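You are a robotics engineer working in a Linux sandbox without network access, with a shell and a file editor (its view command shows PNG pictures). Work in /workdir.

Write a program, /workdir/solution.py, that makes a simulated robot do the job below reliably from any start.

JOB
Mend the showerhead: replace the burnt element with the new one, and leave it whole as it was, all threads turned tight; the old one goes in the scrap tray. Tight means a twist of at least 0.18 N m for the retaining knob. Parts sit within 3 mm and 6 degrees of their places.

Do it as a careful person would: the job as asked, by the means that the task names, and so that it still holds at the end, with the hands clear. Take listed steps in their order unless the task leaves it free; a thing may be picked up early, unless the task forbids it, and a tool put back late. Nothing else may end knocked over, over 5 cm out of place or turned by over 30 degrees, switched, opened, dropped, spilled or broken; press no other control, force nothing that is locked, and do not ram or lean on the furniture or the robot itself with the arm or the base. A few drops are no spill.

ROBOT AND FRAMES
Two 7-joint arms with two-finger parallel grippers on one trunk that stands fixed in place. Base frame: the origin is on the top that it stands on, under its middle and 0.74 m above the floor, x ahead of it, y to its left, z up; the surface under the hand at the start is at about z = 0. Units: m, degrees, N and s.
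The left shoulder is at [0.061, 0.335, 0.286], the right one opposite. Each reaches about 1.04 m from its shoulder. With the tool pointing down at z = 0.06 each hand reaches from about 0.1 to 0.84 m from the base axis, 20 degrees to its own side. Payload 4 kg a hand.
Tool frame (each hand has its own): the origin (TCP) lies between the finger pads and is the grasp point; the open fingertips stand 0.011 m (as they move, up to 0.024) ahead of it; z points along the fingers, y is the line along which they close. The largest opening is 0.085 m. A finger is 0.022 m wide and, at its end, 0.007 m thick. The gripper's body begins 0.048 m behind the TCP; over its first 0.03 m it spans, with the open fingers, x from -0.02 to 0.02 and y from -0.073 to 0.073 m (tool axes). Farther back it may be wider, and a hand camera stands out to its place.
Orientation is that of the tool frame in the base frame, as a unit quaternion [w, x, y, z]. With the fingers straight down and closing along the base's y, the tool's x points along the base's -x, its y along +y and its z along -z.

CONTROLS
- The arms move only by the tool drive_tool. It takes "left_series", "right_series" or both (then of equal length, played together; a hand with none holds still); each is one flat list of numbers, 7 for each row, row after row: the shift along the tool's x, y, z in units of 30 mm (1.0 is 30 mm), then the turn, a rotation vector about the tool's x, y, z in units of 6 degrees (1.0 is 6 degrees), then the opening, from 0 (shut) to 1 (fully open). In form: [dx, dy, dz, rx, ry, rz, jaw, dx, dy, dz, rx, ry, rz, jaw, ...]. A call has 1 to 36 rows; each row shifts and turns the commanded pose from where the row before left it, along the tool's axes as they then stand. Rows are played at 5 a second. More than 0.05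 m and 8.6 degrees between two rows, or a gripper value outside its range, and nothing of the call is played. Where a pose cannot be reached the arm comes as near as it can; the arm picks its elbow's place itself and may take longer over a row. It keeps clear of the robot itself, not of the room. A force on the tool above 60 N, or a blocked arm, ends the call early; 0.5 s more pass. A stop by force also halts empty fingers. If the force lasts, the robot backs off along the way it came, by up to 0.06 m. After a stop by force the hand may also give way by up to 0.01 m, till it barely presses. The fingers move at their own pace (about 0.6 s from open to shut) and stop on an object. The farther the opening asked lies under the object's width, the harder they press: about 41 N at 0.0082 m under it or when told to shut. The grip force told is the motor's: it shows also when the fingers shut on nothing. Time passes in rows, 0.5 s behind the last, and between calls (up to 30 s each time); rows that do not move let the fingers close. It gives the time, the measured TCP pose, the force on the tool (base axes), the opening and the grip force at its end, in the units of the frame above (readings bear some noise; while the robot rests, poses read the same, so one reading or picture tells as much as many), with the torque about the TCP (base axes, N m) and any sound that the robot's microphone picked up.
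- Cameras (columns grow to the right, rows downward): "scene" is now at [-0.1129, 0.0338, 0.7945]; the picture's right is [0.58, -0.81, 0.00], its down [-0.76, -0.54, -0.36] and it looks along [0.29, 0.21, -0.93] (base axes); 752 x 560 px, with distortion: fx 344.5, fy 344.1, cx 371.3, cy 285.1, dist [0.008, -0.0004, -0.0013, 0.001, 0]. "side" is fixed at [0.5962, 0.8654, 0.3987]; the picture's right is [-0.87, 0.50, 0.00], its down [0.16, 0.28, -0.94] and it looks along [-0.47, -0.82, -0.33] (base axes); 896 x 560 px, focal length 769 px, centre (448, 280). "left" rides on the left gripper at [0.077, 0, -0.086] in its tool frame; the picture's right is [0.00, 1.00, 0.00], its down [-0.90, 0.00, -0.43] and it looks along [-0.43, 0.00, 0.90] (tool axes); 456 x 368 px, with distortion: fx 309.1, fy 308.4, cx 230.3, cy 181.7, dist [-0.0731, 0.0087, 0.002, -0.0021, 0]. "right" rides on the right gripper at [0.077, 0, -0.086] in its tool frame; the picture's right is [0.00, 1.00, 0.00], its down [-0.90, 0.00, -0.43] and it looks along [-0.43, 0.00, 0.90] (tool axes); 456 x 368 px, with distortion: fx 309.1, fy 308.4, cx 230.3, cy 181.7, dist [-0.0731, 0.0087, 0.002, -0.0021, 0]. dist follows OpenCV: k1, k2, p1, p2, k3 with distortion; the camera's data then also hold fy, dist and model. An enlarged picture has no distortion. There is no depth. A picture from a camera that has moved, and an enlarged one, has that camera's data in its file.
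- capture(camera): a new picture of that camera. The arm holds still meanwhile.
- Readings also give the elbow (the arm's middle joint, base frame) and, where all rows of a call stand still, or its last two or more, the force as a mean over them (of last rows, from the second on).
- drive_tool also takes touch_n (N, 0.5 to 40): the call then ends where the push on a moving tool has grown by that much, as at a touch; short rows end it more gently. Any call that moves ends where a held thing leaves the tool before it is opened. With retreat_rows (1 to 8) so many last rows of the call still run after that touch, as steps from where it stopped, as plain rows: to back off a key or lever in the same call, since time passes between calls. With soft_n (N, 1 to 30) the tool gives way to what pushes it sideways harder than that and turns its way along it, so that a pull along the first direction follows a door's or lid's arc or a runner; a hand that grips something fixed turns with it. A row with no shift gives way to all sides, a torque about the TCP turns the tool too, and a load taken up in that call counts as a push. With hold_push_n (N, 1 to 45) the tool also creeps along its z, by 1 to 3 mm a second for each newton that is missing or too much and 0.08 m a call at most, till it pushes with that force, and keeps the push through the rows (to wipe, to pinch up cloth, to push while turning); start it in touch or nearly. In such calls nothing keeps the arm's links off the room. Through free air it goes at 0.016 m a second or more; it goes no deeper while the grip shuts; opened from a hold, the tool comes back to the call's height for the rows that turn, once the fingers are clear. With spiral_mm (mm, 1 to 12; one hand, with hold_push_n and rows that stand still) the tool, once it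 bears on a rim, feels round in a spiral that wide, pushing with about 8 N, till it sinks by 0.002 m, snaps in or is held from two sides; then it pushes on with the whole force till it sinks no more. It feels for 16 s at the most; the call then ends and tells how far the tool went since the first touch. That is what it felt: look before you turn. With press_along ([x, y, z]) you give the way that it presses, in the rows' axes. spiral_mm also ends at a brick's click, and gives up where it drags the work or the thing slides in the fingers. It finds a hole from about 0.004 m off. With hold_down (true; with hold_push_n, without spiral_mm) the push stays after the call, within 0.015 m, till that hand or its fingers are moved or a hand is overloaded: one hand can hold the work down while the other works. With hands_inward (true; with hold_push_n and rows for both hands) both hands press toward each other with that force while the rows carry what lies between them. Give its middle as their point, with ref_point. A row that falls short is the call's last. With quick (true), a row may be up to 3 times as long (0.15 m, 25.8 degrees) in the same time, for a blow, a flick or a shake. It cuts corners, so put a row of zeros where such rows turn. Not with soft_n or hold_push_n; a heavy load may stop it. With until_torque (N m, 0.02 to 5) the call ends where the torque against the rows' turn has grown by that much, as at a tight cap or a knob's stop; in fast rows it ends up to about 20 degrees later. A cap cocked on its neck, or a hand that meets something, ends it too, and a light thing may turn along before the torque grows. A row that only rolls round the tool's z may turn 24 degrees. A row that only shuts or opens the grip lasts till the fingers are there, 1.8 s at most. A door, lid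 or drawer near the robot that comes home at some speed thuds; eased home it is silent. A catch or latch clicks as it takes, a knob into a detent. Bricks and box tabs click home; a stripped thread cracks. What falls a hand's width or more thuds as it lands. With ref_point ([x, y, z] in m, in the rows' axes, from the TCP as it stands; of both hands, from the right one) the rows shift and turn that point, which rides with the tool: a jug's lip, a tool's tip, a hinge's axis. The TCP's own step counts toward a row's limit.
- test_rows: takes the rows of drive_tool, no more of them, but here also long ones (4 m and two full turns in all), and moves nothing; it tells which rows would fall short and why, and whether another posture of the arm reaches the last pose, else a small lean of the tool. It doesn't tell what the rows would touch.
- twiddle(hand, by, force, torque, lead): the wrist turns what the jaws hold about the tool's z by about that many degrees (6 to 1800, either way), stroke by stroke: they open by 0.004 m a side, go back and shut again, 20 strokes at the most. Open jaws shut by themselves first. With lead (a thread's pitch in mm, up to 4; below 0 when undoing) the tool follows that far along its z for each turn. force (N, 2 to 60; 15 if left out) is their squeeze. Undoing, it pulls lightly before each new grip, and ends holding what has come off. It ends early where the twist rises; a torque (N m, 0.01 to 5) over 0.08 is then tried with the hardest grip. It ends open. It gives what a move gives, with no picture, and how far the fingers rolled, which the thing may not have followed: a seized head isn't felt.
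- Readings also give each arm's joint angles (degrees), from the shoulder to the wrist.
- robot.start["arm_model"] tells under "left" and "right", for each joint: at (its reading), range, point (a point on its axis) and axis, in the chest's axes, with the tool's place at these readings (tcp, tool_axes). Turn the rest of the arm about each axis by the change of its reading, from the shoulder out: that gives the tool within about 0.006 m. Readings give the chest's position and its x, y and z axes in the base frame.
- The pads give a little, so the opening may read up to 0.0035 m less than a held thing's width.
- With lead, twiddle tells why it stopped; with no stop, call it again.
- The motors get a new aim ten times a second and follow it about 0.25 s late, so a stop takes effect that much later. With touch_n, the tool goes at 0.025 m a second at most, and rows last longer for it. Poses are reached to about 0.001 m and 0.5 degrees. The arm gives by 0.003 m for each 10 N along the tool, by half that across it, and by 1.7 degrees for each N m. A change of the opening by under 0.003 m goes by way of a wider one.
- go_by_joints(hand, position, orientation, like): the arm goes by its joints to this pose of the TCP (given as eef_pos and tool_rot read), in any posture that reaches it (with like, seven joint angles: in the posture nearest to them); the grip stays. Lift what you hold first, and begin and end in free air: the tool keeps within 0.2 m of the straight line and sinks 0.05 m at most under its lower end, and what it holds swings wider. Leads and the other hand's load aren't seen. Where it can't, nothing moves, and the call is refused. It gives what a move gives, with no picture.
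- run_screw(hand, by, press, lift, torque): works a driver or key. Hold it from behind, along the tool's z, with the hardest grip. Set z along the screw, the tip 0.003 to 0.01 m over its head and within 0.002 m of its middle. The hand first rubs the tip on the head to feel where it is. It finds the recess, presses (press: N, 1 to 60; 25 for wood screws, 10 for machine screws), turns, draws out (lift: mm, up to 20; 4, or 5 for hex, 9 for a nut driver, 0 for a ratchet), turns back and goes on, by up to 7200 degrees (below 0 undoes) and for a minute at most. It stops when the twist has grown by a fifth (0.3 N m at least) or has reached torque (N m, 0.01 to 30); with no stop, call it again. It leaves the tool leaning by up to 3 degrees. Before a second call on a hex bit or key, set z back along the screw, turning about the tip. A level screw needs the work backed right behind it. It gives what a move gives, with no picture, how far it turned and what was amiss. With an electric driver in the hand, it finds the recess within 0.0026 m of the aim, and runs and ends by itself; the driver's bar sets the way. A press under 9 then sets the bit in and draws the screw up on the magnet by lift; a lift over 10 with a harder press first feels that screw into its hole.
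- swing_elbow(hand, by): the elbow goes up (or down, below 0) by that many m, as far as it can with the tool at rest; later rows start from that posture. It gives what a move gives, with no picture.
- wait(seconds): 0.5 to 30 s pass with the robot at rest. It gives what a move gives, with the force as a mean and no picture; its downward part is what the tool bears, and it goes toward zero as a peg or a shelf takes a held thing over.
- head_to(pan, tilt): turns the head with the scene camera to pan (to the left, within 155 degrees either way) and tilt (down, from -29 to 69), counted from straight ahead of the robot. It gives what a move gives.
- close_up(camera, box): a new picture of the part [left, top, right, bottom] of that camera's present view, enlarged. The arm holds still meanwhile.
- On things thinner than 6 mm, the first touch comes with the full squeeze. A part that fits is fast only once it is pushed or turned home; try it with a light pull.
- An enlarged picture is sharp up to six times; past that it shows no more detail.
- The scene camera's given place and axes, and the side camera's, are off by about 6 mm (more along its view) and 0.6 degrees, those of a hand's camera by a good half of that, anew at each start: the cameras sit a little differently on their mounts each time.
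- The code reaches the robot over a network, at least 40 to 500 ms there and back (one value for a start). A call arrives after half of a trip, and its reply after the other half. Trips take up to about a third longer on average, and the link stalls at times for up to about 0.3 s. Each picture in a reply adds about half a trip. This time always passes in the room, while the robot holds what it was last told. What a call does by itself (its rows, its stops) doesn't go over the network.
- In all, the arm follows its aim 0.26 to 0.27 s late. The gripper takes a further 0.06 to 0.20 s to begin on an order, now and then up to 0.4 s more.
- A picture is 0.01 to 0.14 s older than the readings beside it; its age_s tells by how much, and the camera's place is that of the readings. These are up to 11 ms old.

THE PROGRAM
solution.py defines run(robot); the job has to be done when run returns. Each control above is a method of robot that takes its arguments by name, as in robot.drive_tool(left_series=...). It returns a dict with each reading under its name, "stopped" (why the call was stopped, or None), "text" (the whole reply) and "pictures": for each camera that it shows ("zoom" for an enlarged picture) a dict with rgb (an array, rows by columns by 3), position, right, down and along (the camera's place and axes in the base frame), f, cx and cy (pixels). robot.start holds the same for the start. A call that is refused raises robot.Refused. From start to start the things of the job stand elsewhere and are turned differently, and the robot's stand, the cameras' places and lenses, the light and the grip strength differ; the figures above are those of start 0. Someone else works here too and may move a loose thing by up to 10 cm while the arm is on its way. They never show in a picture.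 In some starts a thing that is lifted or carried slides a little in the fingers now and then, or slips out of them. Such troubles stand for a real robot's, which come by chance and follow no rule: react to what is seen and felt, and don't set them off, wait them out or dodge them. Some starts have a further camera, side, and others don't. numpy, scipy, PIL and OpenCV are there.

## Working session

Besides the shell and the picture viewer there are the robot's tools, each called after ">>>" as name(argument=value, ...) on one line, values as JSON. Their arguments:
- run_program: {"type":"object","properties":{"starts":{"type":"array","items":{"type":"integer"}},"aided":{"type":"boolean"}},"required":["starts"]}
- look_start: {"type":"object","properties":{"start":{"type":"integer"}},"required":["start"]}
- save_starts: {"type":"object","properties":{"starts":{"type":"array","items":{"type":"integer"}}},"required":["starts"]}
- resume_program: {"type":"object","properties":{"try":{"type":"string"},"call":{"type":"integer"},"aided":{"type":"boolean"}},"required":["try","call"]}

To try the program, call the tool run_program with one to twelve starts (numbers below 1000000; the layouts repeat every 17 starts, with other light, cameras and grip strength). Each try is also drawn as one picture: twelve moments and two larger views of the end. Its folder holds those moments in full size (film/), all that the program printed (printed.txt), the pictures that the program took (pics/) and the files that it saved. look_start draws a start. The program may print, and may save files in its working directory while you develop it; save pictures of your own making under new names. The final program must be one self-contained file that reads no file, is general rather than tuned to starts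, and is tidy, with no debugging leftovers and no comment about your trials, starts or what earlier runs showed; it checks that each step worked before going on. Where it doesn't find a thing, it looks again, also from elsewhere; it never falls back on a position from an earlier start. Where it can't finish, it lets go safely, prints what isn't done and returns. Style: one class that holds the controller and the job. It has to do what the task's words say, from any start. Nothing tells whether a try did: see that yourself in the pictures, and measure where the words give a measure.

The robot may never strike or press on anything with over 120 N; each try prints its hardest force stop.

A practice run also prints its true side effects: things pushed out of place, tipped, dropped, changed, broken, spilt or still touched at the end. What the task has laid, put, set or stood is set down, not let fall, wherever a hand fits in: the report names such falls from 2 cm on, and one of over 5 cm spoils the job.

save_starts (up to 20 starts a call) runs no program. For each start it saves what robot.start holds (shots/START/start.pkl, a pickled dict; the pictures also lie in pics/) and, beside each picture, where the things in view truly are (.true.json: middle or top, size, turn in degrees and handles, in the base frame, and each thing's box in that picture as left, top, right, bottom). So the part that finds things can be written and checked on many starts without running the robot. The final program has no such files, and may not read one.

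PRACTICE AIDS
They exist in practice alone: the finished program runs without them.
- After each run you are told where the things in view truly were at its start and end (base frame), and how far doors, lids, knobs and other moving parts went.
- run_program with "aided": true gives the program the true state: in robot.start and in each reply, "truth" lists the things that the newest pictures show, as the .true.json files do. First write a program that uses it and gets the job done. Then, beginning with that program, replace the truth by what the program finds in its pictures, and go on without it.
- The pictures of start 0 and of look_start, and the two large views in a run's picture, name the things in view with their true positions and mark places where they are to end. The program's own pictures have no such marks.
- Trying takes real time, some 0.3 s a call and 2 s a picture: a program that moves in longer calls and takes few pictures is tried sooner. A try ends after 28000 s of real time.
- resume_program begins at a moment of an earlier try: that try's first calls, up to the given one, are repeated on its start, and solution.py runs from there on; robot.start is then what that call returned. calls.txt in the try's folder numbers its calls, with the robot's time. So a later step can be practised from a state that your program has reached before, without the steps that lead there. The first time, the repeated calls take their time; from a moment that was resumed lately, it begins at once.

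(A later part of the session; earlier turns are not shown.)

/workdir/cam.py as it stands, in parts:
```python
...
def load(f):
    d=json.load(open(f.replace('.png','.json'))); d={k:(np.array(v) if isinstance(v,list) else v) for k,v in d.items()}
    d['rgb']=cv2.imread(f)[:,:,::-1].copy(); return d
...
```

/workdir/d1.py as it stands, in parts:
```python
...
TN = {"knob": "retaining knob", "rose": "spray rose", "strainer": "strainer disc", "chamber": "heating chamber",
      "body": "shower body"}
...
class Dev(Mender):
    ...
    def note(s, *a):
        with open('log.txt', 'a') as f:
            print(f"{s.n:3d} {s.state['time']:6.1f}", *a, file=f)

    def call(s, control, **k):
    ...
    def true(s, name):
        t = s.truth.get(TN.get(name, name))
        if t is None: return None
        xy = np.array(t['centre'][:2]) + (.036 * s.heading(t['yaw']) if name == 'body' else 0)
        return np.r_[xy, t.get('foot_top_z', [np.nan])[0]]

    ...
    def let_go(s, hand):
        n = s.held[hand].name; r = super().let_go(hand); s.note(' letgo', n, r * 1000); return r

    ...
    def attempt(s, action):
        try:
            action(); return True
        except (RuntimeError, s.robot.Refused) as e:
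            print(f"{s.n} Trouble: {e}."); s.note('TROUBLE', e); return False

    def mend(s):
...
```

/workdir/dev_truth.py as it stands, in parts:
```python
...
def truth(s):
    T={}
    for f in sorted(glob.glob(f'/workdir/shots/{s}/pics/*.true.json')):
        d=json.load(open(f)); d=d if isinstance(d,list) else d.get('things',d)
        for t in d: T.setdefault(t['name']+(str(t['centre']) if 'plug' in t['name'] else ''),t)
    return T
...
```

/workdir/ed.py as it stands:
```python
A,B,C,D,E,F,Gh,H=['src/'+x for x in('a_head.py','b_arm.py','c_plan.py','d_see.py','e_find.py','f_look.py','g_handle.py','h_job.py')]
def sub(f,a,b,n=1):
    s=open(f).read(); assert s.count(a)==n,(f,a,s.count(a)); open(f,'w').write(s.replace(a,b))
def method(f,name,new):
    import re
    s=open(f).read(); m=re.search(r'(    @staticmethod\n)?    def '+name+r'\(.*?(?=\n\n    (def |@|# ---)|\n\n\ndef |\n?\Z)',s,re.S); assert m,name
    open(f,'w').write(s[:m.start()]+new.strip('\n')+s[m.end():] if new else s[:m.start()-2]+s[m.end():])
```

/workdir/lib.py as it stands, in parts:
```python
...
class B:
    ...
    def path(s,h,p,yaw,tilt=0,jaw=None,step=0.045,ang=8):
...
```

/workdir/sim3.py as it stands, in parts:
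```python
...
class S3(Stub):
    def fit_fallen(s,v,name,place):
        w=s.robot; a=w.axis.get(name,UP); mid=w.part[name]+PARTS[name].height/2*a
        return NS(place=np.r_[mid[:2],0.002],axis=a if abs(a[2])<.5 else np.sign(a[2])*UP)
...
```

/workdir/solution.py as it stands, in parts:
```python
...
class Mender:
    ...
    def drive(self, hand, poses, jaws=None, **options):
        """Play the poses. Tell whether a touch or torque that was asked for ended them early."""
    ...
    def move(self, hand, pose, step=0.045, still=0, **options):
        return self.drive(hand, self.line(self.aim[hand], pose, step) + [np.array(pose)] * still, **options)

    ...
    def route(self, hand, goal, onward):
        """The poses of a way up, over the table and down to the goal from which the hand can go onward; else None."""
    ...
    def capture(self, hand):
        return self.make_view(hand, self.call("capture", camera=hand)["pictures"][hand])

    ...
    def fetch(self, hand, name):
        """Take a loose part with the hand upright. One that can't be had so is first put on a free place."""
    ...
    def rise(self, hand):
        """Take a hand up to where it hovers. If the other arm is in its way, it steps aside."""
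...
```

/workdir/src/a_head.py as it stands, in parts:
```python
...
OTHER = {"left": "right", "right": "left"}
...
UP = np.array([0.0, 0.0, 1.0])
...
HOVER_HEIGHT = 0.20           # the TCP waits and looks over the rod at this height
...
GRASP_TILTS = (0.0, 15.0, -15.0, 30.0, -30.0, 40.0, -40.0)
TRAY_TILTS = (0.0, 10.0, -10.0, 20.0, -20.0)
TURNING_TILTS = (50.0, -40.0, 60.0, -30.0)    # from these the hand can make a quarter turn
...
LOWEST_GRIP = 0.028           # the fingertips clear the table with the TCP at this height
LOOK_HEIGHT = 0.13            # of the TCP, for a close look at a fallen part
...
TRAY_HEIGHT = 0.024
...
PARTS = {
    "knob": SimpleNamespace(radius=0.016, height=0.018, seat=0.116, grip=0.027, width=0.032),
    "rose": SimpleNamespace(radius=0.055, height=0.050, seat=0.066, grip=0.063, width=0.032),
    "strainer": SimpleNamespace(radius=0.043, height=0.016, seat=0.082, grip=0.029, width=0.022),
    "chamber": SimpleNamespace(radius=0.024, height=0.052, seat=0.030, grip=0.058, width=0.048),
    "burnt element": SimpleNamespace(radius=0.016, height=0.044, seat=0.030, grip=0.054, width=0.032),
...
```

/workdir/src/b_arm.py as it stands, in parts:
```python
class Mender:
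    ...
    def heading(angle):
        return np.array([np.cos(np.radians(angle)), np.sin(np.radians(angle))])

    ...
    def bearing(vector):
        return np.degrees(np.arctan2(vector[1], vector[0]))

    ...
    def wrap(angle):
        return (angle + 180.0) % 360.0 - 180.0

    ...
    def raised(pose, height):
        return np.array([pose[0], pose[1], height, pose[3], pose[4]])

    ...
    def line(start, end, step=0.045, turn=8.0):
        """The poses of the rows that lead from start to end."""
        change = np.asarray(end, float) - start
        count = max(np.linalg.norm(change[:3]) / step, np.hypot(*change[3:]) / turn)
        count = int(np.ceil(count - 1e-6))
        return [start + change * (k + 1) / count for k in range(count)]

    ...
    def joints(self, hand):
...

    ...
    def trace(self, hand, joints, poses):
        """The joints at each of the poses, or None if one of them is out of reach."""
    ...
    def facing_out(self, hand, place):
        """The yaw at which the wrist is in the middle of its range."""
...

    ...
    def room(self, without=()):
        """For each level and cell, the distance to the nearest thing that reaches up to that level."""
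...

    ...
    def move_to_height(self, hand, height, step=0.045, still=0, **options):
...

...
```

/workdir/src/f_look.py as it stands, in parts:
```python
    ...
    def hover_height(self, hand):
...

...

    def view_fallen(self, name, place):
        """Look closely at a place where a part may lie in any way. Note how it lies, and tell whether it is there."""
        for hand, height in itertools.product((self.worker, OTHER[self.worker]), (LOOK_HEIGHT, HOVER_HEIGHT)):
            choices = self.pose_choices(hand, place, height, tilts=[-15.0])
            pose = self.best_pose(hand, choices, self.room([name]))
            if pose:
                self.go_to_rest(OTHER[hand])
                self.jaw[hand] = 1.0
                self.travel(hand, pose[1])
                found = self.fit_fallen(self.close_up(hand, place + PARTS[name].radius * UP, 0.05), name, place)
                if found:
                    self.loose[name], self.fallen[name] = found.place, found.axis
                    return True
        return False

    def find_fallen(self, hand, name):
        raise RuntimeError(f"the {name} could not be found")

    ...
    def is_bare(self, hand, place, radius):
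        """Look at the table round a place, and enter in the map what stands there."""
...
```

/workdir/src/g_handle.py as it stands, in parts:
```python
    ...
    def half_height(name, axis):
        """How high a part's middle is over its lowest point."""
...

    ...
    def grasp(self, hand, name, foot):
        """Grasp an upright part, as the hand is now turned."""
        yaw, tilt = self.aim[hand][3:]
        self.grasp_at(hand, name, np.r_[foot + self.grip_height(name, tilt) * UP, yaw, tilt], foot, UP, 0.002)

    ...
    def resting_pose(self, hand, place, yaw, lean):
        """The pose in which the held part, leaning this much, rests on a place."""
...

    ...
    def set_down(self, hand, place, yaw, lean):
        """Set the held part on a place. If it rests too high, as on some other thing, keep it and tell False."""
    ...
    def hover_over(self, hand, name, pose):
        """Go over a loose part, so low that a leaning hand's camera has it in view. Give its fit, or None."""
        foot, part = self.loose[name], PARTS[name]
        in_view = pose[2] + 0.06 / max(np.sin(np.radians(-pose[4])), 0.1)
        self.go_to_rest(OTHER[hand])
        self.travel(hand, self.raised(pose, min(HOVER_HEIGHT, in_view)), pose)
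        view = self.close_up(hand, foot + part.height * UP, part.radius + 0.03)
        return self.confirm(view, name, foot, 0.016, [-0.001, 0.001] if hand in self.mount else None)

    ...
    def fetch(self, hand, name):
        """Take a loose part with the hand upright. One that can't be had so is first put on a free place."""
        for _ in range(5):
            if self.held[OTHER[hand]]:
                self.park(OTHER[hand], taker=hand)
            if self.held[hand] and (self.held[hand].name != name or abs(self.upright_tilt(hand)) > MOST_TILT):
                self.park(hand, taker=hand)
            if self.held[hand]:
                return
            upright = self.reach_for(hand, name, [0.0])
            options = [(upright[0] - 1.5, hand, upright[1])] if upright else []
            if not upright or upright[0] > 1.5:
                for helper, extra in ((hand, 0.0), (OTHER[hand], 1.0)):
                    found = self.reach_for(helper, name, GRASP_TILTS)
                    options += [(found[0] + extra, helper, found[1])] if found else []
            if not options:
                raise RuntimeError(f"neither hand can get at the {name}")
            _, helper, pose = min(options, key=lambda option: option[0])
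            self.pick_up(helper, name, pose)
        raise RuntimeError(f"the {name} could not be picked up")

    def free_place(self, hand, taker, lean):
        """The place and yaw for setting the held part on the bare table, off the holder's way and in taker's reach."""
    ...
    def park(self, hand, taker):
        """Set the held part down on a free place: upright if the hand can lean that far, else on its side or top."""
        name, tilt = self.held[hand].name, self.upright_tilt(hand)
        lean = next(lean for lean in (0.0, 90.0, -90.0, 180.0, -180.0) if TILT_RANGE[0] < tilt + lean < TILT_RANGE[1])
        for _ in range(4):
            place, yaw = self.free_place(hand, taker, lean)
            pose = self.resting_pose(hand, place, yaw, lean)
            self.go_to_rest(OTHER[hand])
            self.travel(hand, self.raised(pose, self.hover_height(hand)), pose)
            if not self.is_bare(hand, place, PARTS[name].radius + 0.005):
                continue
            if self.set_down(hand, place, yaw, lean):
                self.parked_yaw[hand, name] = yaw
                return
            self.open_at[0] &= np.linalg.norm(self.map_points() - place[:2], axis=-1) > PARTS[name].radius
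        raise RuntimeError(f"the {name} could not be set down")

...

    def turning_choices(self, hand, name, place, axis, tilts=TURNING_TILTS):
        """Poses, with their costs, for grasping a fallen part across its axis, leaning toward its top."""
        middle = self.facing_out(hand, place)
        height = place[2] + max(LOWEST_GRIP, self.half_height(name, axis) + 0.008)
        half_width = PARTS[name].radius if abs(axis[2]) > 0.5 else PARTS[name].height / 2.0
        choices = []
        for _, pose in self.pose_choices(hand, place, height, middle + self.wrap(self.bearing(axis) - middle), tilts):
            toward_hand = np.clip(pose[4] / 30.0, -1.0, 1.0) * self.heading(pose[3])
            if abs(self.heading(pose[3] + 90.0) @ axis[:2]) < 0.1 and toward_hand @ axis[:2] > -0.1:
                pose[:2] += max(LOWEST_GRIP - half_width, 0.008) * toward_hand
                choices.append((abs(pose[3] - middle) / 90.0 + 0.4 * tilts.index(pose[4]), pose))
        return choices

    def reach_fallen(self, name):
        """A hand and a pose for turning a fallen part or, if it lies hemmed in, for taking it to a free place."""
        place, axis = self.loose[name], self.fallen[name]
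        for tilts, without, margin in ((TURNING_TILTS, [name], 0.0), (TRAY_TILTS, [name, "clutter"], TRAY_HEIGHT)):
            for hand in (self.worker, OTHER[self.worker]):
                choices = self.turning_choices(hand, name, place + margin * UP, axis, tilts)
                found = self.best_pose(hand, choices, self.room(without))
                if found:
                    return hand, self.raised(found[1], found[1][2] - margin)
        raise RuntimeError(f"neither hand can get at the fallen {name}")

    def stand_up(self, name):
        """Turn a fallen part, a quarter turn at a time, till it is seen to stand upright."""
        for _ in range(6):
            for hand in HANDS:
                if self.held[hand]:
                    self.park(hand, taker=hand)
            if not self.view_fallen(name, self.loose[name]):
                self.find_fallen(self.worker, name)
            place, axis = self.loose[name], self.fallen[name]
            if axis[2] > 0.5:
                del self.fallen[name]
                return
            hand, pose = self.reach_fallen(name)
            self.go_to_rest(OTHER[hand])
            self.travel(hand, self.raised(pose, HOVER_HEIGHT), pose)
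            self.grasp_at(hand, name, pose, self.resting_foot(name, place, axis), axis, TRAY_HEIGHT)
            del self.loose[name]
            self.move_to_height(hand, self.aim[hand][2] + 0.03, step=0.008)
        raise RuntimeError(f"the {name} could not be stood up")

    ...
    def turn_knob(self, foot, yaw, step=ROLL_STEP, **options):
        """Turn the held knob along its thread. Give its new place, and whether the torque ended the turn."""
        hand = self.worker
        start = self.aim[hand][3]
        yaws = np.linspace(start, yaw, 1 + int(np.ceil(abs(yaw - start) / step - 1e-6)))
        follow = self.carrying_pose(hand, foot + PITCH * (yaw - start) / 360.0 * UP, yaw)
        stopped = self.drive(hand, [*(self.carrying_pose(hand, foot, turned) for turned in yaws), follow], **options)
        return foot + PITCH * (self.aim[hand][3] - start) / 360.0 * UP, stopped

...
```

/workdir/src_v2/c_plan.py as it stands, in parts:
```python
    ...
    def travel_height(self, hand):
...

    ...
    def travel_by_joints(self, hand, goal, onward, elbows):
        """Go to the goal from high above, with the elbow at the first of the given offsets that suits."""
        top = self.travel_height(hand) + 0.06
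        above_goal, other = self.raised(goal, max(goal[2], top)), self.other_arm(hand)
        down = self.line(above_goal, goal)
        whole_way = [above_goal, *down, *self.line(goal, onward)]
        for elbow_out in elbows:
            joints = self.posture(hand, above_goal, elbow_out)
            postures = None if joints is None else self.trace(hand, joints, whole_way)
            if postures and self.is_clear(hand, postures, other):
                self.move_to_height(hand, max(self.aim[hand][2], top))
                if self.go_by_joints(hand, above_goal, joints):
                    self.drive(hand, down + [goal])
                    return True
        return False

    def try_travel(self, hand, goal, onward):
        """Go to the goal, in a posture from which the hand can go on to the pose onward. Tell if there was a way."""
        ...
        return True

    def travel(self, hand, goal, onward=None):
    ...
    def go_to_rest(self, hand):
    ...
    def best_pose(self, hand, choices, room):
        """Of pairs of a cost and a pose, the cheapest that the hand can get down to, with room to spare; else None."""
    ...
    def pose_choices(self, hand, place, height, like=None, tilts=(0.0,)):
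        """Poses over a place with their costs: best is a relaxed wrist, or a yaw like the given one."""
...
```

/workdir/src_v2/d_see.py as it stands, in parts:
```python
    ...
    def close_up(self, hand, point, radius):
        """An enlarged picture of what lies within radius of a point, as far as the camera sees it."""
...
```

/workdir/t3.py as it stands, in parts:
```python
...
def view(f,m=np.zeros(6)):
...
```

```bash
cd /workdir && cat > /tmp/e3.py <<'EOF'
import sys; sys.path.insert(0,'/workdir')
from ed import *
sub(Gh,'''        for _ in range(4):
            place, yaw = self.free_place(hand, taker, lean)
            pose = self.resting_pose(hand, place, yaw, lean)
            self.go_to_rest(OTHER[hand])
            self.travel(hand, self.raised(pose, self.hover_height(hand)), pose)
            if not self.is_bare(hand, place, PARTS[name].radius + 0.005):
                continue
            if self.set_down(hand, place, yaw, lean):
''','''        for _ in range(5):
            place, yaw = self.free_place(hand, taker, lean)
            pose = self.resting_pose(hand, place, yaw, lean)
            self.go_to_rest(OTHER[hand])
            if (self.try_travel(hand, self.raised(pose, self.hover_height(hand)), pose)
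                    and self.is_bare(hand, place, PARTS[name].radius + 0.005)
                    and self.set_down(hand, place, yaw, lean)):
''')
method(Gh,'reach_fallen','''
    def reach_fallen(self, name):
        """Go over a fallen part, to turn it or, if it is hemmed in, to take it away. Give the hand and its grasp."""
        place, axis = self.loose[name], self.fallen[name]
        for tilts, without, margin in ((TURNING_TILTS, [name], 0.0), (TRAY_TILTS, [name, "clutter"], TRAY_HEIGHT)):
            for hand in (self.worker, OTHER[self.worker]):
                choices = self.turning_choices(hand, name, place + margin * UP, axis, tilts)
                found = self.best_pose(hand, choices, self.room(without))
                if found:
                    pose = self.raised(found[1], found[1][2] - margin)
                    self.go_to_rest(OTHER[hand])
                    if self.try_travel(hand, self.raised(pose, HOVER_HEIGHT), pose):
                        return hand, pose
        raise RuntimeError(f"neither hand can get at the fallen {name}")
''')
sub(Gh,'''            self.go_to_rest(OTHER[hand])
            self.travel(hand, self.raised(pose, HOVER_HEIGHT), pose)
            self.grasp_at''','''            self.grasp_at''')
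method(F,'view_fallen','''
    def view_fallen(self, name, place):
        """Look closely at a place where a part may lie in any way. Note how it lies, and tell whether it is there."""
        for hand, height in itertools.product((self.worker, OTHER[self.worker]), (LOOK_HEIGHT, HOVER_HEIGHT)):
            choices = [(cost + 0.2 * pose[4], pose)
                       for cost, pose in self.pose_choices(hand, place, height, tilts=(-15.0, 0.0, 15.0))]
            pose = self.best_pose(hand, choices, self.room([name]))
            if pose:
                self.go_to_rest(OTHER[hand])
                self.jaw[hand] = 1.0
            if pose and self.try_travel(hand, pose[1], pose[1]):
                found = self.fit_fallen(self.close_up(hand, place + PARTS[name].radius * UP, 0.05), name, place)
                if found:
                    self.loose[name], self.fallen[name] = found.place, found.axis
                    return True
        return False
''')
EOF
python /tmp/e3.py && export OMP_NUM_THREADS=1 && (timeout 550 python sim3.py 7 8 11 15 $(seq 16 2 50) > s1.txt 2>&1 & timeout 550 python sim3.py $(seq 17 2 59) > s2.txt 2>&1; wait); cat s1.txt s2.txt
```

```text
7 map 120 chamber [ 0.152 -0.021] -180 -1.0 right OK [0, 1] 75 s cpu 9 0.0315 
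8 map 116 new element [0.012 0.239] -47 0.0 right FAIL [] 0 s cpu 0 0.0298 Trouble: the new element could not be found.
11 map 103 new element [0.129 0.258] -121 0.0 right FAIL [] 0 s cpu 0 0.0331 Trouble: the new element could not be found.
15 map 120 chamber [0.137 0.049] -180 -1.0 right OK [0, 1] 74 s cpu 9 0.0335 
16 map 112 chamber [0.394 0.124] -136 0.0 right OK [1] 42 s cpu 2 0.0309 
18 map 119 new element [0.267 0.437] -128 0.0 right FAIL [] 25 s cpu 1 -0.0003 Trouble: neither hand can get at the fallen new element.
20 map 119 new element [0.225 0.461] -180 -1.0 right OK [-1, 0, 1] 111 s cpu 11 -0.0003 
22 map 117 new element [0.155 0.242] 165 0.0 right FAIL [] 19 s cpu 1 0.0333 Trouble: neither hand can get at the fallen new element.
24 map 109 new element [0.175 0.125] -157 0.0 right OK [0, 1] 66 s cpu 6 0.0376 
26 map 119 new element [0.277 0.446] -67 0.0 right FAIL [] 25 s cpu 1 -0.0003 Trouble: neither hand can get at the fallen new element.
28 map 114 knob [ 0.307 -0.035] -180 -1.0 left OK [0, 1] 77 s cpu 6 0.0306 
30 map 103 new element [0.172 0.175] 118 0.0 right OK [0, 1] 71 s cpu 16 0.0042 
32 map 119 new element [0.25  0.414] -12 0.0 right OK [0, 1] 109 s cpu 9 -0.0003 
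34 map 102 new element [0.268 0.514] 174 0.0 right OK [0, 1] 119 s cpu 7 0.0072 
36 map 109 new element [0.229 0.12 ] -114 0.0 right OK [0, 1] 66 s cpu 6 0.0376 
38 map 106 new element [0.172 0.15 ] -131 0.0 left FAIL [0] 32 s cpu 4 0.0167                                  ~~~~~~^^^^^^^^^^^^^^^^^^^^^^^^^     lo,hi=s.arm[h].rng.T; assert np.all((s.q[h]>lo)&(s.q[h]<hi)),(h,np.degrees(s.q[h]))   File "/workdir/mock.py", line 37, in drive_tool   File "src", line 385, in call   File "src", line 420, in drive AssertionError: ('left', array([  89.1717,   19.6809,    6.1555,  134.6603,  167.9263,   24.3413, -175.9507])) CRASH e 553, in try_travel
40 map 112 chamber [0.417 0.085] -180 -1.0 right OK [0, 1] 69 s cpu 4 0.0309 
42 map 102 knob [0.301 0.271] -86 0.0 right OK [0, 1] 64 s cpu 7 0.0072 
44 map 115 new element [0.207 0.352] 59 0.0 right FAIL [] 19 s cpu 1 0.0231 Trouble: neither hand can get at the fallen new element.
46 map 111 knob [ 0.184 -0.014] -24 0.0 right OK [0, 1] 60 s cpu 3 0.0258 
48 map 103 new element [0.168 0.179] -180 -1.0 right OK [-1, 0, 1] 111 s cpu 9 0.019 
50 map 117 knob [ 0.196 -0.015] 85 0.0 right OK [0, 1] 63 s cpu 9 0.0311 
17 map 116 knob [ 0.278 -0.14 ] 77 0.0 right OK [1] 53 s cpu 4 0.0298 
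19 map 113 new element [0.147 0.163] -180 -1.0 right OK [-1, 0, 1] 118 s cpu 9 0.0181 
21 map 107 knob [0.243 0.163] -180 -1.0 right OK [0, 1] 84 s cpu 9 0.0035 
23 map 101 chamber [0.24  0.087] -180 -1.0 right OK [0, 1] 71 s cpu 6 0.0138 
25 map 111 new element [0.256 0.015] 1 0.0 right OK [0, 1] 57 s cpu 4 0.0311 
27 map 101 chamber [0.223 0.067] -25 0.0 right OK [1] 38 s cpu 2 0.0138 
29 map 120 new element [0.208 0.217] -133 0.0 right OK [0, 1] 67 s cpu 6 0.0335 
31 map 112 knob [0.168 0.06 ] -116 0.0 right OK [0, 1] 88 s cpu 8 0.0309 
33 map 119 new element [0.243 0.427] -88 0.0 right OK [0, 1] 76 s cpu 7 -0.0003 
35 map 103 new element [0.196 0.207] 35 0.0 right OK [0, 1] 61 s cpu 16 0.0331 
37 map 104 chamber [ 0.417 -0.29 ] -180 -1.0 right OK [0, 1] 79 s cpu 12 0.0314 
39 map 121 chamber [0.298 0.063] 54 0.0 right OK [0, 1] 67 s cpu 5 0.0298 
41 map 114 knob [ 0.339 -0.019] -176 0.0 left OK [0, 1] 66 s cpu 5 0.0306 
43 map 111 chamber [0.303 0.231] -149 0.0 right FAIL [] 5 s cpu 0 0.0311                                  ~~~~~~^^^^^^^^^^^^^^^^^^^^^^^^^     lo,hi=s.arm[h].rng.T; assert np.all((s.q[h]>lo)&(s.q[h]<hi)),(h,np.degrees(s.q[h]))   File "/workdir/mock.py", line 37, in drive_tool   File "src", line 385, in call   File "src", line 420, in drive AssertionError: ('right', array([ 65.1345,  64.8374,  11.3619,  12.773 , -15.3481, 117.1533, -17.7374])) CRASH e "src", line 448, in move
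45 map 120 chamber [0.144 0.008] -176 0.0 right OK [0, 1] 66 s cpu 7 0.0284 
47 map 103 chamber [0.318 0.083] 72 0.0 right OK [0, 1] 62 s cpu 4 0.0331 
49 map 101 new element [0.252 0.377] -124 0.0 right OK [0, 1] 67 s cpu 7 0.0138 
51 map 109 knob [ 0.329 -0.195] -180 -1.0 right OK [0, 1] 69 s cpu 6 0.0376 
53 map 116 new element [0.017 0.218] 38 0.0 right FAIL [] 16 s cpu 1 0.0197 Trouble: neither hand can get at the fallen new element.
55 map 121 knob [ 0.334 -0.142] -180 -1.0 right OK [-1, 0, 1] 117 s cpu 9 0.0105 
57 map 102 chamber [0.113 0.062] -180 -1.0 right OK [0, 1] 73 s cpu 6 0.0072 
59 map 117 chamber [0.462 0.113] -180 -1.0 right OK [0, 1] 79 s cpu 7 0.0212 
```

```bash
cd /workdir && cat > /tmp/e4.py <<'EOF'
import sys; sys.path.insert(0,'/workdir')
from ed import *
method(Gh,'turning_choices','''
    def turning_choices(self, hand, name, place, axis, tilts=TURNING_TILTS):
        """Poses, with their costs, for grasping a fallen part across its axis. Best is a hand that leans to its top."""
        middle = self.facing_out(hand, place)
        height = place[2] + max(LOWEST_GRIP, self.half_height(name, axis) + 0.008)
        half_width = PARTS[name].radius if abs(axis[2]) > 0.5 else PARTS[name].height / 2.0
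        choices = []
        for _, pose in self.pose_choices(hand, place, height, middle + self.wrap(self.bearing(axis) - middle), tilts):
            if abs(self.heading(pose[3] + 90.0) @ axis[:2]) < 0.1:
                leaning = np.clip(pose[4] / 30.0, -1.0, 1.0) * self.heading(pose[3])
                pose[:2] += max(LOWEST_GRIP - half_width, 0.008) * leaning
                cost = abs(pose[3] - middle) / 90.0 + 0.4 * tilts.index(pose[4]) + 4.0 * (leaning @ axis[:2] < -0.1)
                choices.append((cost, pose))
        return choices
''')
sub(Gh,'(TRAY_TILTS, [name, "clutter"], TRAY_HEIGHT)','(GRASP_TILTS, [name, "clutter"], TRAY_HEIGHT)')
sub(F,'tilts=(-15.0, 0.0, 15.0))]','tilts=GRASP_TILTS)]')
sub(F,'''            choices = [(cost + 0.2 * pose[4], pose)
''','''            choices = [(cost + abs(pose[4] + 15.0) / 5.0, pose)
''')
sub(C,'''                self.move_to_height(hand, max(self.aim[hand][2], top))
''','''                start = self.aim[hand]
                stretched = self.trace(hand, self.joints(hand), self.line(start, self.raised(start, top))) is None
                self.move_to_height(hand, max(start[2], self.travel_height(hand) if stretched else top))
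''')
EOF
python /tmp/e4.py && export OMP_NUM_THREADS=1 && (timeout 550 python sim3.py 8 11 18 22 26  > s1.txt 2>&1 & timeout 550 python sim3.py 44 43 53 38 > s2.txt 2>&1; wait); cat s1.txt s2.txt
```

```text
8 map 116 new element [0.012 0.239] -47 0.0 right OK [1] 115 s cpu 6 0.0041 
11 map 103 new element [0.129 0.258] -121 0.0 right FAIL [] 66 s cpu 2 0.0281 Trouble: neither hand can get at the fallen new element.
18 map 119 new element [0.267 0.437] -128 0.0 right OK [0, 1] 90 s cpu 11 -0.0003 
22 map 117 new element [0.155 0.242] 165 0.0 right OK [0, 1] 68 s cpu 9 0.0334 
26 map 119 new element [0.277 0.446] -67 0.0 right OK [0, 1] 67 s cpu 8 -0.0003 
44 map 115 new element [0.207 0.352] 59 0.0 right OK [1] 111 s cpu 6 0.0231 
43 map 111 chamber [0.303 0.231] -149 0.0 right OK [1] 40 s cpu 2 0.0296 
53 map 116 new element [0.017 0.218] 38 0.0 right OK [0, 1] 81 s cpu 12 0.0028 
38 map 106 new element [0.172 0.15 ] -131 0.0 left OK [0, 1] 80 s cpu 6 0.0167 
```

```bash
cd /workdir && grep -h "DROP" runs/*/log.txt | cut -c1-330 | head -40; python -c "
import json; T=json.load(open('shots/3/pics/000_scene.true.json')); 
for t in (T if isinstance(T,list) else T['things'])[:12]: print(t)"
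```

```text
 91  248.3 DROP knob step 1 from [ 264.4 -122.2  174.3] rod [247.  -70.3] {'centre': [0.247, -0.07, 0.132], 'size': [0.032, 0.032, 0.018], 'yaw': -141.0, 'tilt': 0, 'foot_top_z': [0.123, 0.142]}
 87  243.5 DROP knob step 1 from [ 226.1 -117.9  139. ] rod [ 226.4 -117.2] {'centre': [0.226, -0.117, 0.132], 'size': [0.032, 0.032, 0.018], 'yaw': -83.0, 'tilt': 0, 'foot_top_z': [0.123, 0.142]}
161  371.3 DROP strainer step 3 from [ 64.4 114.7  97.8] rod [ 227.3 -119.5] {'centre': [0.065, 0.114, 0.008], 'size': [0.086, 0.086, 0.016], 'yaw': -104.0, 'tilt': 0, 'foot_top_z': [0.0, 0.016]}
178  401.1 DROP chamber step 4 from [326.3  68.8  90.5] rod [ 227.7 -120.2] {'centre': [0.327, 0.151, 0.029], 'size': [0.048, 0.048, 0.052], 'yaw': 88.0, 'tilt': 174, 'foot_top_z': [-0.001, 0.058]}
257  535.6 DROP chamber step 7 from [283.5  37.  153.5] rod [ 226.8 -120.6] {'centre': [0.361, 0.065, 0.024], 'size': [0.048, 0.048, 0.052], 'yaw': -40.0, 'tilt': 90, 'foot_top_z': [-0.007, 0.055]}
 92  242.0 DROP knob step 1 from [174.9  97.8 138.2] rod [174.9  97.7] {'centre': [0.175, 0.098, 0.132], 'size': [0.032, 0.032, 0.018], 'yaw': -159.0, 'tilt': 0, 'foot_top_z': [0.123, 0.142]}
151  332.6 DROP rose step 2 from [252.6  54.6 157.3] rod [175.4  97.5] {'centre': [0.175, 0.098, 0.091], 'size': [0.11, 0.11, 0.05], 'yaw': -163.0, 'tilt': 0, 'foot_top_z': [0.066, 0.116]}
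 94  239.6 DROP knob step 1 from [286.2 -71.4 172.4] rod [ 279.8 -104.9] {'centre': [0.285, -0.061, 0.113], 'size': [0.032, 0.032, 0.018], 'yaw': 160.0, 'tilt': 180, 'foot_top_z': [0.104, 0.122]}
136  302.8 DROP chamber step 4 from [307.2   0.1 156.3] rod [ 280.  -105.5] {'centre': [0.283, -0.087, 0.115], 'size': [0.048, 0.048, 0.052], 'yaw': -175.0, 'tilt': 63, 'foot_top_z': [0.073, 0.157]}
106  267.1 DROP knob step 1 from [210.3 207.1 176. ] rod [117.  170.9] {'centre': [0.212, 0.246, 0.009], 'size': [0.032, 0.032, 0.018], 'yaw': 40.0, 'tilt': 0, 'foot_top_z': [0.0, 0.018]}
119  285.9 DROP rose step 2 from [333.8 223.3 152.5] rod [117.4 169.8] {'centre': [0.292, 0.182, 0.025], 'size': [0.11, 0.11, 0.05], 'yaw': 151.0, 'tilt': 0, 'foot_top_z': [0.0, 0.05]}
132  306.0 DROP strainer step 3 from [189.  198.3 161.9] rod [116.8 168.5] {'centre': [0.117, 0.17, 0.09], 'size': [0.086, 0.086, 0.016], 'yaw': 157.0, 'tilt': 0, 'foot_top_z': [0.082, 0.098]}
 92  248.5 DROP knob step 1 from [255.7 -48.6 171.5] rod [148.3   4.8] {'centre': [0.148, 0.005, 0.132], 'size': [0.032, 0.032, 0.018], 'yaw': -175.0, 'tilt': 0, 'foot_top_z': [0.123, 0.142]}
106  253.9 DROP rose step 2 from [ 389.9 -114.7   12.5] rod [ 209.4 -115.7] {'centre': [0.39, -0.114, 0.025], 'size': [0.11, 0.11, 0.05], 'yaw': -155.0, 'tilt': 0, 'foot_top_z': [0.0, 0.05]}
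163  349.3 DROP burnt element step 5 from [ 224.6 -226.5  154.7] rod [ 209.2 -116.5] {'centre': [0.194, -0.143, 0.079], 'size': [0.032, 0.032, 0.044], 'yaw': 50.0, 'tilt': 141, 'foot_top_z': [0.05, 0.108]}
111  289.0 DROP knob step 1 from [241.8  50.3 174.4] rod [195.2  28.9] {'centre': [0.567, 0.221, 0.009], 'size': [0.032, 0.032, 0.018], 'yaw': -140.0, 'tilt': 0, 'foot_top_z': [0.0, 0.018]}
120  304.2 DROP knob step 1 from [139.4  39.  172.7] rod [ 61.6 128. ] {'centre': [0.087, 0.094, 0.12], 'size': [0.032, 0.032, 0.018], 'yaw': 34.0, 'tilt': 90, 'foot_top_z': [0.098, 0.142]}
 82  227.9 DROP knob step 1 from [186.5 -67.  139.4] rod [186.6 -67.9] {'centre': [0.187, -0.068, 0.133], 'size': [0.032, 0.032, 0.018], 'yaw': -108.0, 'tilt': 0, 'foot_top_z': [0.123, 0.142]}
157  347.4 DROP strainer step 3 from [ 89.1 131.2  13.3] rod [187.3 -69. ] {'centre': [0.09, 0.131, 0.008], 'size': [0.086, 0.086, 0.016], 'yaw': -134.0, 'tilt': 0, 'foot_top_z': [0.0, 0.016]}
170  370.4 DROP chamber step 4 from [188.4 -69.9 129. ] rod [187.3 -69.1] {'centre': [0.188, -0.069, 0.056], 'size': [0.048, 0.048, 0.052], 'yaw': -157.0, 'tilt': 0, 'foot_top_z': [0.03, 0.082]}
214  442.5 DROP burnt element step 5 from [ 203.2 -119.9  154.4] rod [188.2 -70.3] {'centre': [0.207, -0.098, 0.052], 'size': [0.032, 0.032, 0.044], 'yaw': -158.0, 'tilt': 0, 'foot_top_z': [0.03, 0.074]}
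 89  232.7 DROP knob step 1 from [ 239.4 -157.7  173.2] rod [ 191.7 -120.1] {'centre': [0.369, -0.24, 0.009], 'size': [0.032, 0.032, 0.018], 'yaw': -178.0, 'tilt': 0, 'foot_top_z': [0.0, 0.018]}
117  276.6 DROP strainer step 3 from [ 541.9 -522.4   95.4] rod [ 191.2 -119.3] {'centre': [0.542, -0.523, 0.008], 'size': [0.086, 0.086, 0.016], 'yaw': 121.0, 'tilt': 0, 'foot_top_z': [0.0, 0.016]}
196  406.9 DROP chamber step 7 from [ 190.7 -119.8  110.5] rod [ 190.  -119.8] {'centre': [0.19, -0.12, 0.056], 'size': [0.048, 0.048, 0.052], 'yaw': -162.0, 'tilt': 0, 'foot_top_z': [0.03, 0.082]}
219  436.0 DROP strainer step 8 from [ 189.6 -118.5  130.5] rod [ 190.5 -119.4] {'centre': [0.19, -0.12, 0.09], 'size': [0.086, 0.086, 0.016], 'yaw': -159.0, 'tilt': 0, 'foot_top_z': [0.082, 0.098]}
 93  239.9 DROP knob step 1 from [265.    5.  174.1] rod [177.1 -87.8] {'centre': [0.452, 0.179, 0.01], 'size': [0.032, 0.032, 0.018], 'yaw': 102.0, 'tilt': 5, 'foot_top_z': [-0.001, 0.021]}
111  262.8 DROP rose step 2 from [345.2  55.5  24.3] rod [176.9 -88.6] {'centre': [0.344, 0.061, 0.025], 'size': [0.11, 0.11, 0.05], 'yaw': -147.0, 'tilt': 0, 'foot_top_z': [0.0, 0.05]}
168  357.2 DROP burnt element step 5 from [ 221.5 -197.5  155.4] rod [174.9 -89.8] {'centre': [0.247, -0.305, 0.02], 'size': [0.032, 0.032, 0.044], 'yaw': 25.0, 'tilt': 90, 'foot_top_z': [-0.002, 0.042]}
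{'name': 'shower body', 'centre': [0.209, 0.107, 0.064], 'size': [0.182, 0.11, 0.128], 'yaw': -164.0, 'tilt': 0, 'foot_top_z': [0.0, 0.128], 'box': [196, 289, 332, 354]}
{'name': 'spray rose', 'centre': [0.175, 0.098, 0.091], 'size': [0.11, 0.11, 0.05], 'yaw': -164.0, 'tilt': 0, 'foot_top_z': [0.066, 0.116], 'box': [192, 248, 280, 322]}
{'name': 'new element', 'centre': [0.217, 0.225, 0.022], 'size': [0.032, 0.032, 0.044], 'yaw': 133.0, 'tilt': 0, 'foot_top_z': [0.0, 0.044], 'box': [259, 242, 283, 277]}
{'name': 'retaining knob', 'centre': [0.175, 0.098, 0.125], 'size': [0.032, 0.032, 0.018], 'yaw': -164.0, 'tilt': 0, 'foot_top_z': [0.116, 0.134], 'box': [218, 246, 246, 271]}
{'name': 'shower scrap', 'top': [0.257, -0.089, 0.004], 'size': [0.134, 0.114], 'yaw': -106.0}
{'name': 'leaflet', 'centre': [0.592, 0.078, 0.133], 'size': [0.42, 0.193, 0.265], 'yaw': -72.0, 'tilt': 0, 'foot_top_z': [0.0, 0.265], 'box': [412, 69, 758, 444]}
{'name': 'small orange t-shirt', 'centre': [0.429, 0.43, 0.023], 'corners': [[0.458, 0.513, 0.01], [0.328, 0.489, 0.007], [0.416, 0.321, 0.002], [0.526, 0.375, 0.016]], 'top_z': 0.064, 'box': [328, 148, 445, 224]}
{'name': 'scrap tray', 'centre': [0.257, -0.089, 0.011], 'size': [0.14, 0.12, 0.022], 'yaw': -106.0, 'tilt': 0, 'foot_top_z': [0.0, 0.022], 'box': [250, 372, 374, 486]}
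{'name': 'red plug', 'centre': [0.348, 0.545, 0.006], 'size': [0.012, 0.012, 0.046], 'yaw': 55.0, 'tilt': 90, 'foot_top_z': [0.0, 0.012], 'box': [324, 157, 349, 165]}
{'name': 'red plug', 'centre': [0.348, 0.583, 0.006], 'size': [0.012, 0.012, 0.046], 'yaw': -84.0, 'tilt': 90, 'foot_top_z': [0.0, 0.013], 'box': [322, 148, 346, 155]}
{'name': 'red lead', 'centre': [0.463, 0.564, 0.002], 'corners': [[0.545, 0.577, 0.002], [0.369, 0.583, 0.006], [0.369, 0.545, 0.006], [0.546, 0.55, 0.002]], 'top_z': 0.006, 'box': [346, 146, 440, 161]}
{'name': 'black plug', 'centre': [0.398, 0.603, 0.006], 'size': [0.012, 0.012, 0.046], 'yaw': -75.0, 'tilt': 90, 'foot_top_z': [0.0, 0.012], 'box': [347, 141, 371, 148]}
```

```bash
cd /workdir
cat > d5.py <<'EOF'


# ---------------------------------------------------------------- flip parts and take pictures (practice only)
PLAN = {1: ["new element"]}
STOP = 1


class Flipper(Dev):
    sign = 1

    def label(s, kind, name):
        t = s.truth.get(TN.get(name, name))
        s.note('PIC', kind, name, '|', s.worker, '|', list(np.round(s.sign * s.fallen.get(name, UP), 3)), '|', t and (t['centre'], t['tilt'], t['yaw']))
        return t

    def fit_fallen(s, view, name, place):
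        t = s.label('near', name); hand = view.hand; start = s.aim[hand]
        place = np.r_[t['centre'][:2], place[2]] if t else place
        for turn in (90., -90.):
            pose = start + [0, 0, 0, turn, 0]
            way = s.route(hand, pose, pose)
            if way:
                s.drive(hand, way + [pose]); s.close_up(hand, place + PARTS[name].radius * UP, 0.05); s.label('near', name); break
        pose = np.r_[start[:2] + np.random.uniform(-.08, .08, 2), .35, s.aim[hand][3], 0]
        way = s.route(hand, pose, pose)
        if way:
            s.drive(hand, way + [pose]); s.capture(hand); s.label('far', name)
        return SimpleNamespace(place=place, axis=s.fallen[name])

    def grasp_at(s, hand, name, pose, *a):
        super().grasp_at(hand, name, pose, *a); s.note(' graspat', hand, name, s.aim[hand] * [1000, 1000, 1000, 1, 1], 'short', round((s.aim[hand][2] - pose[2]) * 1000, 1), s.state[hand + '_width'], s.state[hand + '_force'])

    def flip(s, name):
        for s.sign in (-1, 1):
            s.fallen[name] = -UP
            if not s.do_step(lambda: None): return

    def topple(s, name, place):
        hand = s.worker
        s.fetch(hand, name)
        found = s.best_pose(hand, s.pose_choices(hand, place, .12, tilts=[-40., 40.]), s.room())
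        if not found: return s.note('NOTOPPLE')
        pose = found[1]; s.travel(hand, s.raised(pose, .2), pose); s.move(hand, s.raised(pose, .085), step=.01)
        s.let_go(hand); s.call('wait', seconds=2); s.rise(hand)
        s.capture(hand); s.call('capture', camera='scene'); t = s.truth.get(name)
        if t: s.fallen[name] = 0 * UP; s.view_fallen(name, np.r_[t['centre'][:2], 0.002])
        s.fallen.clear()

    def do_step(s, action):
        r = super().do_step(action)
        names = PLAN.pop(s.step + 1, []) if r else []
        for name in names:
            s.attempt(s.get_ready)
            if s.worker not in s.mount: s.attempt(s.view_showerhead)
            if name not in s.loose: continue
            home = s.loose[name].copy()
            s.flip(name)
            if name == 'new element': s.attempt(partial(s.topple, name, home))
        return r


def run(robot):
    s = Flipper(robot)
    try:
        s.mend()
    except Exception:
        s.note('CRASH', traceback.format_exc()); print('CRASH', traceback.format_exc()[-300:])
EOF
cat src/*.py d1.py d5.py > solution.py && python -c "import ast;ast.parse(open('solution.py').read())"
```

```text
(no output)
```

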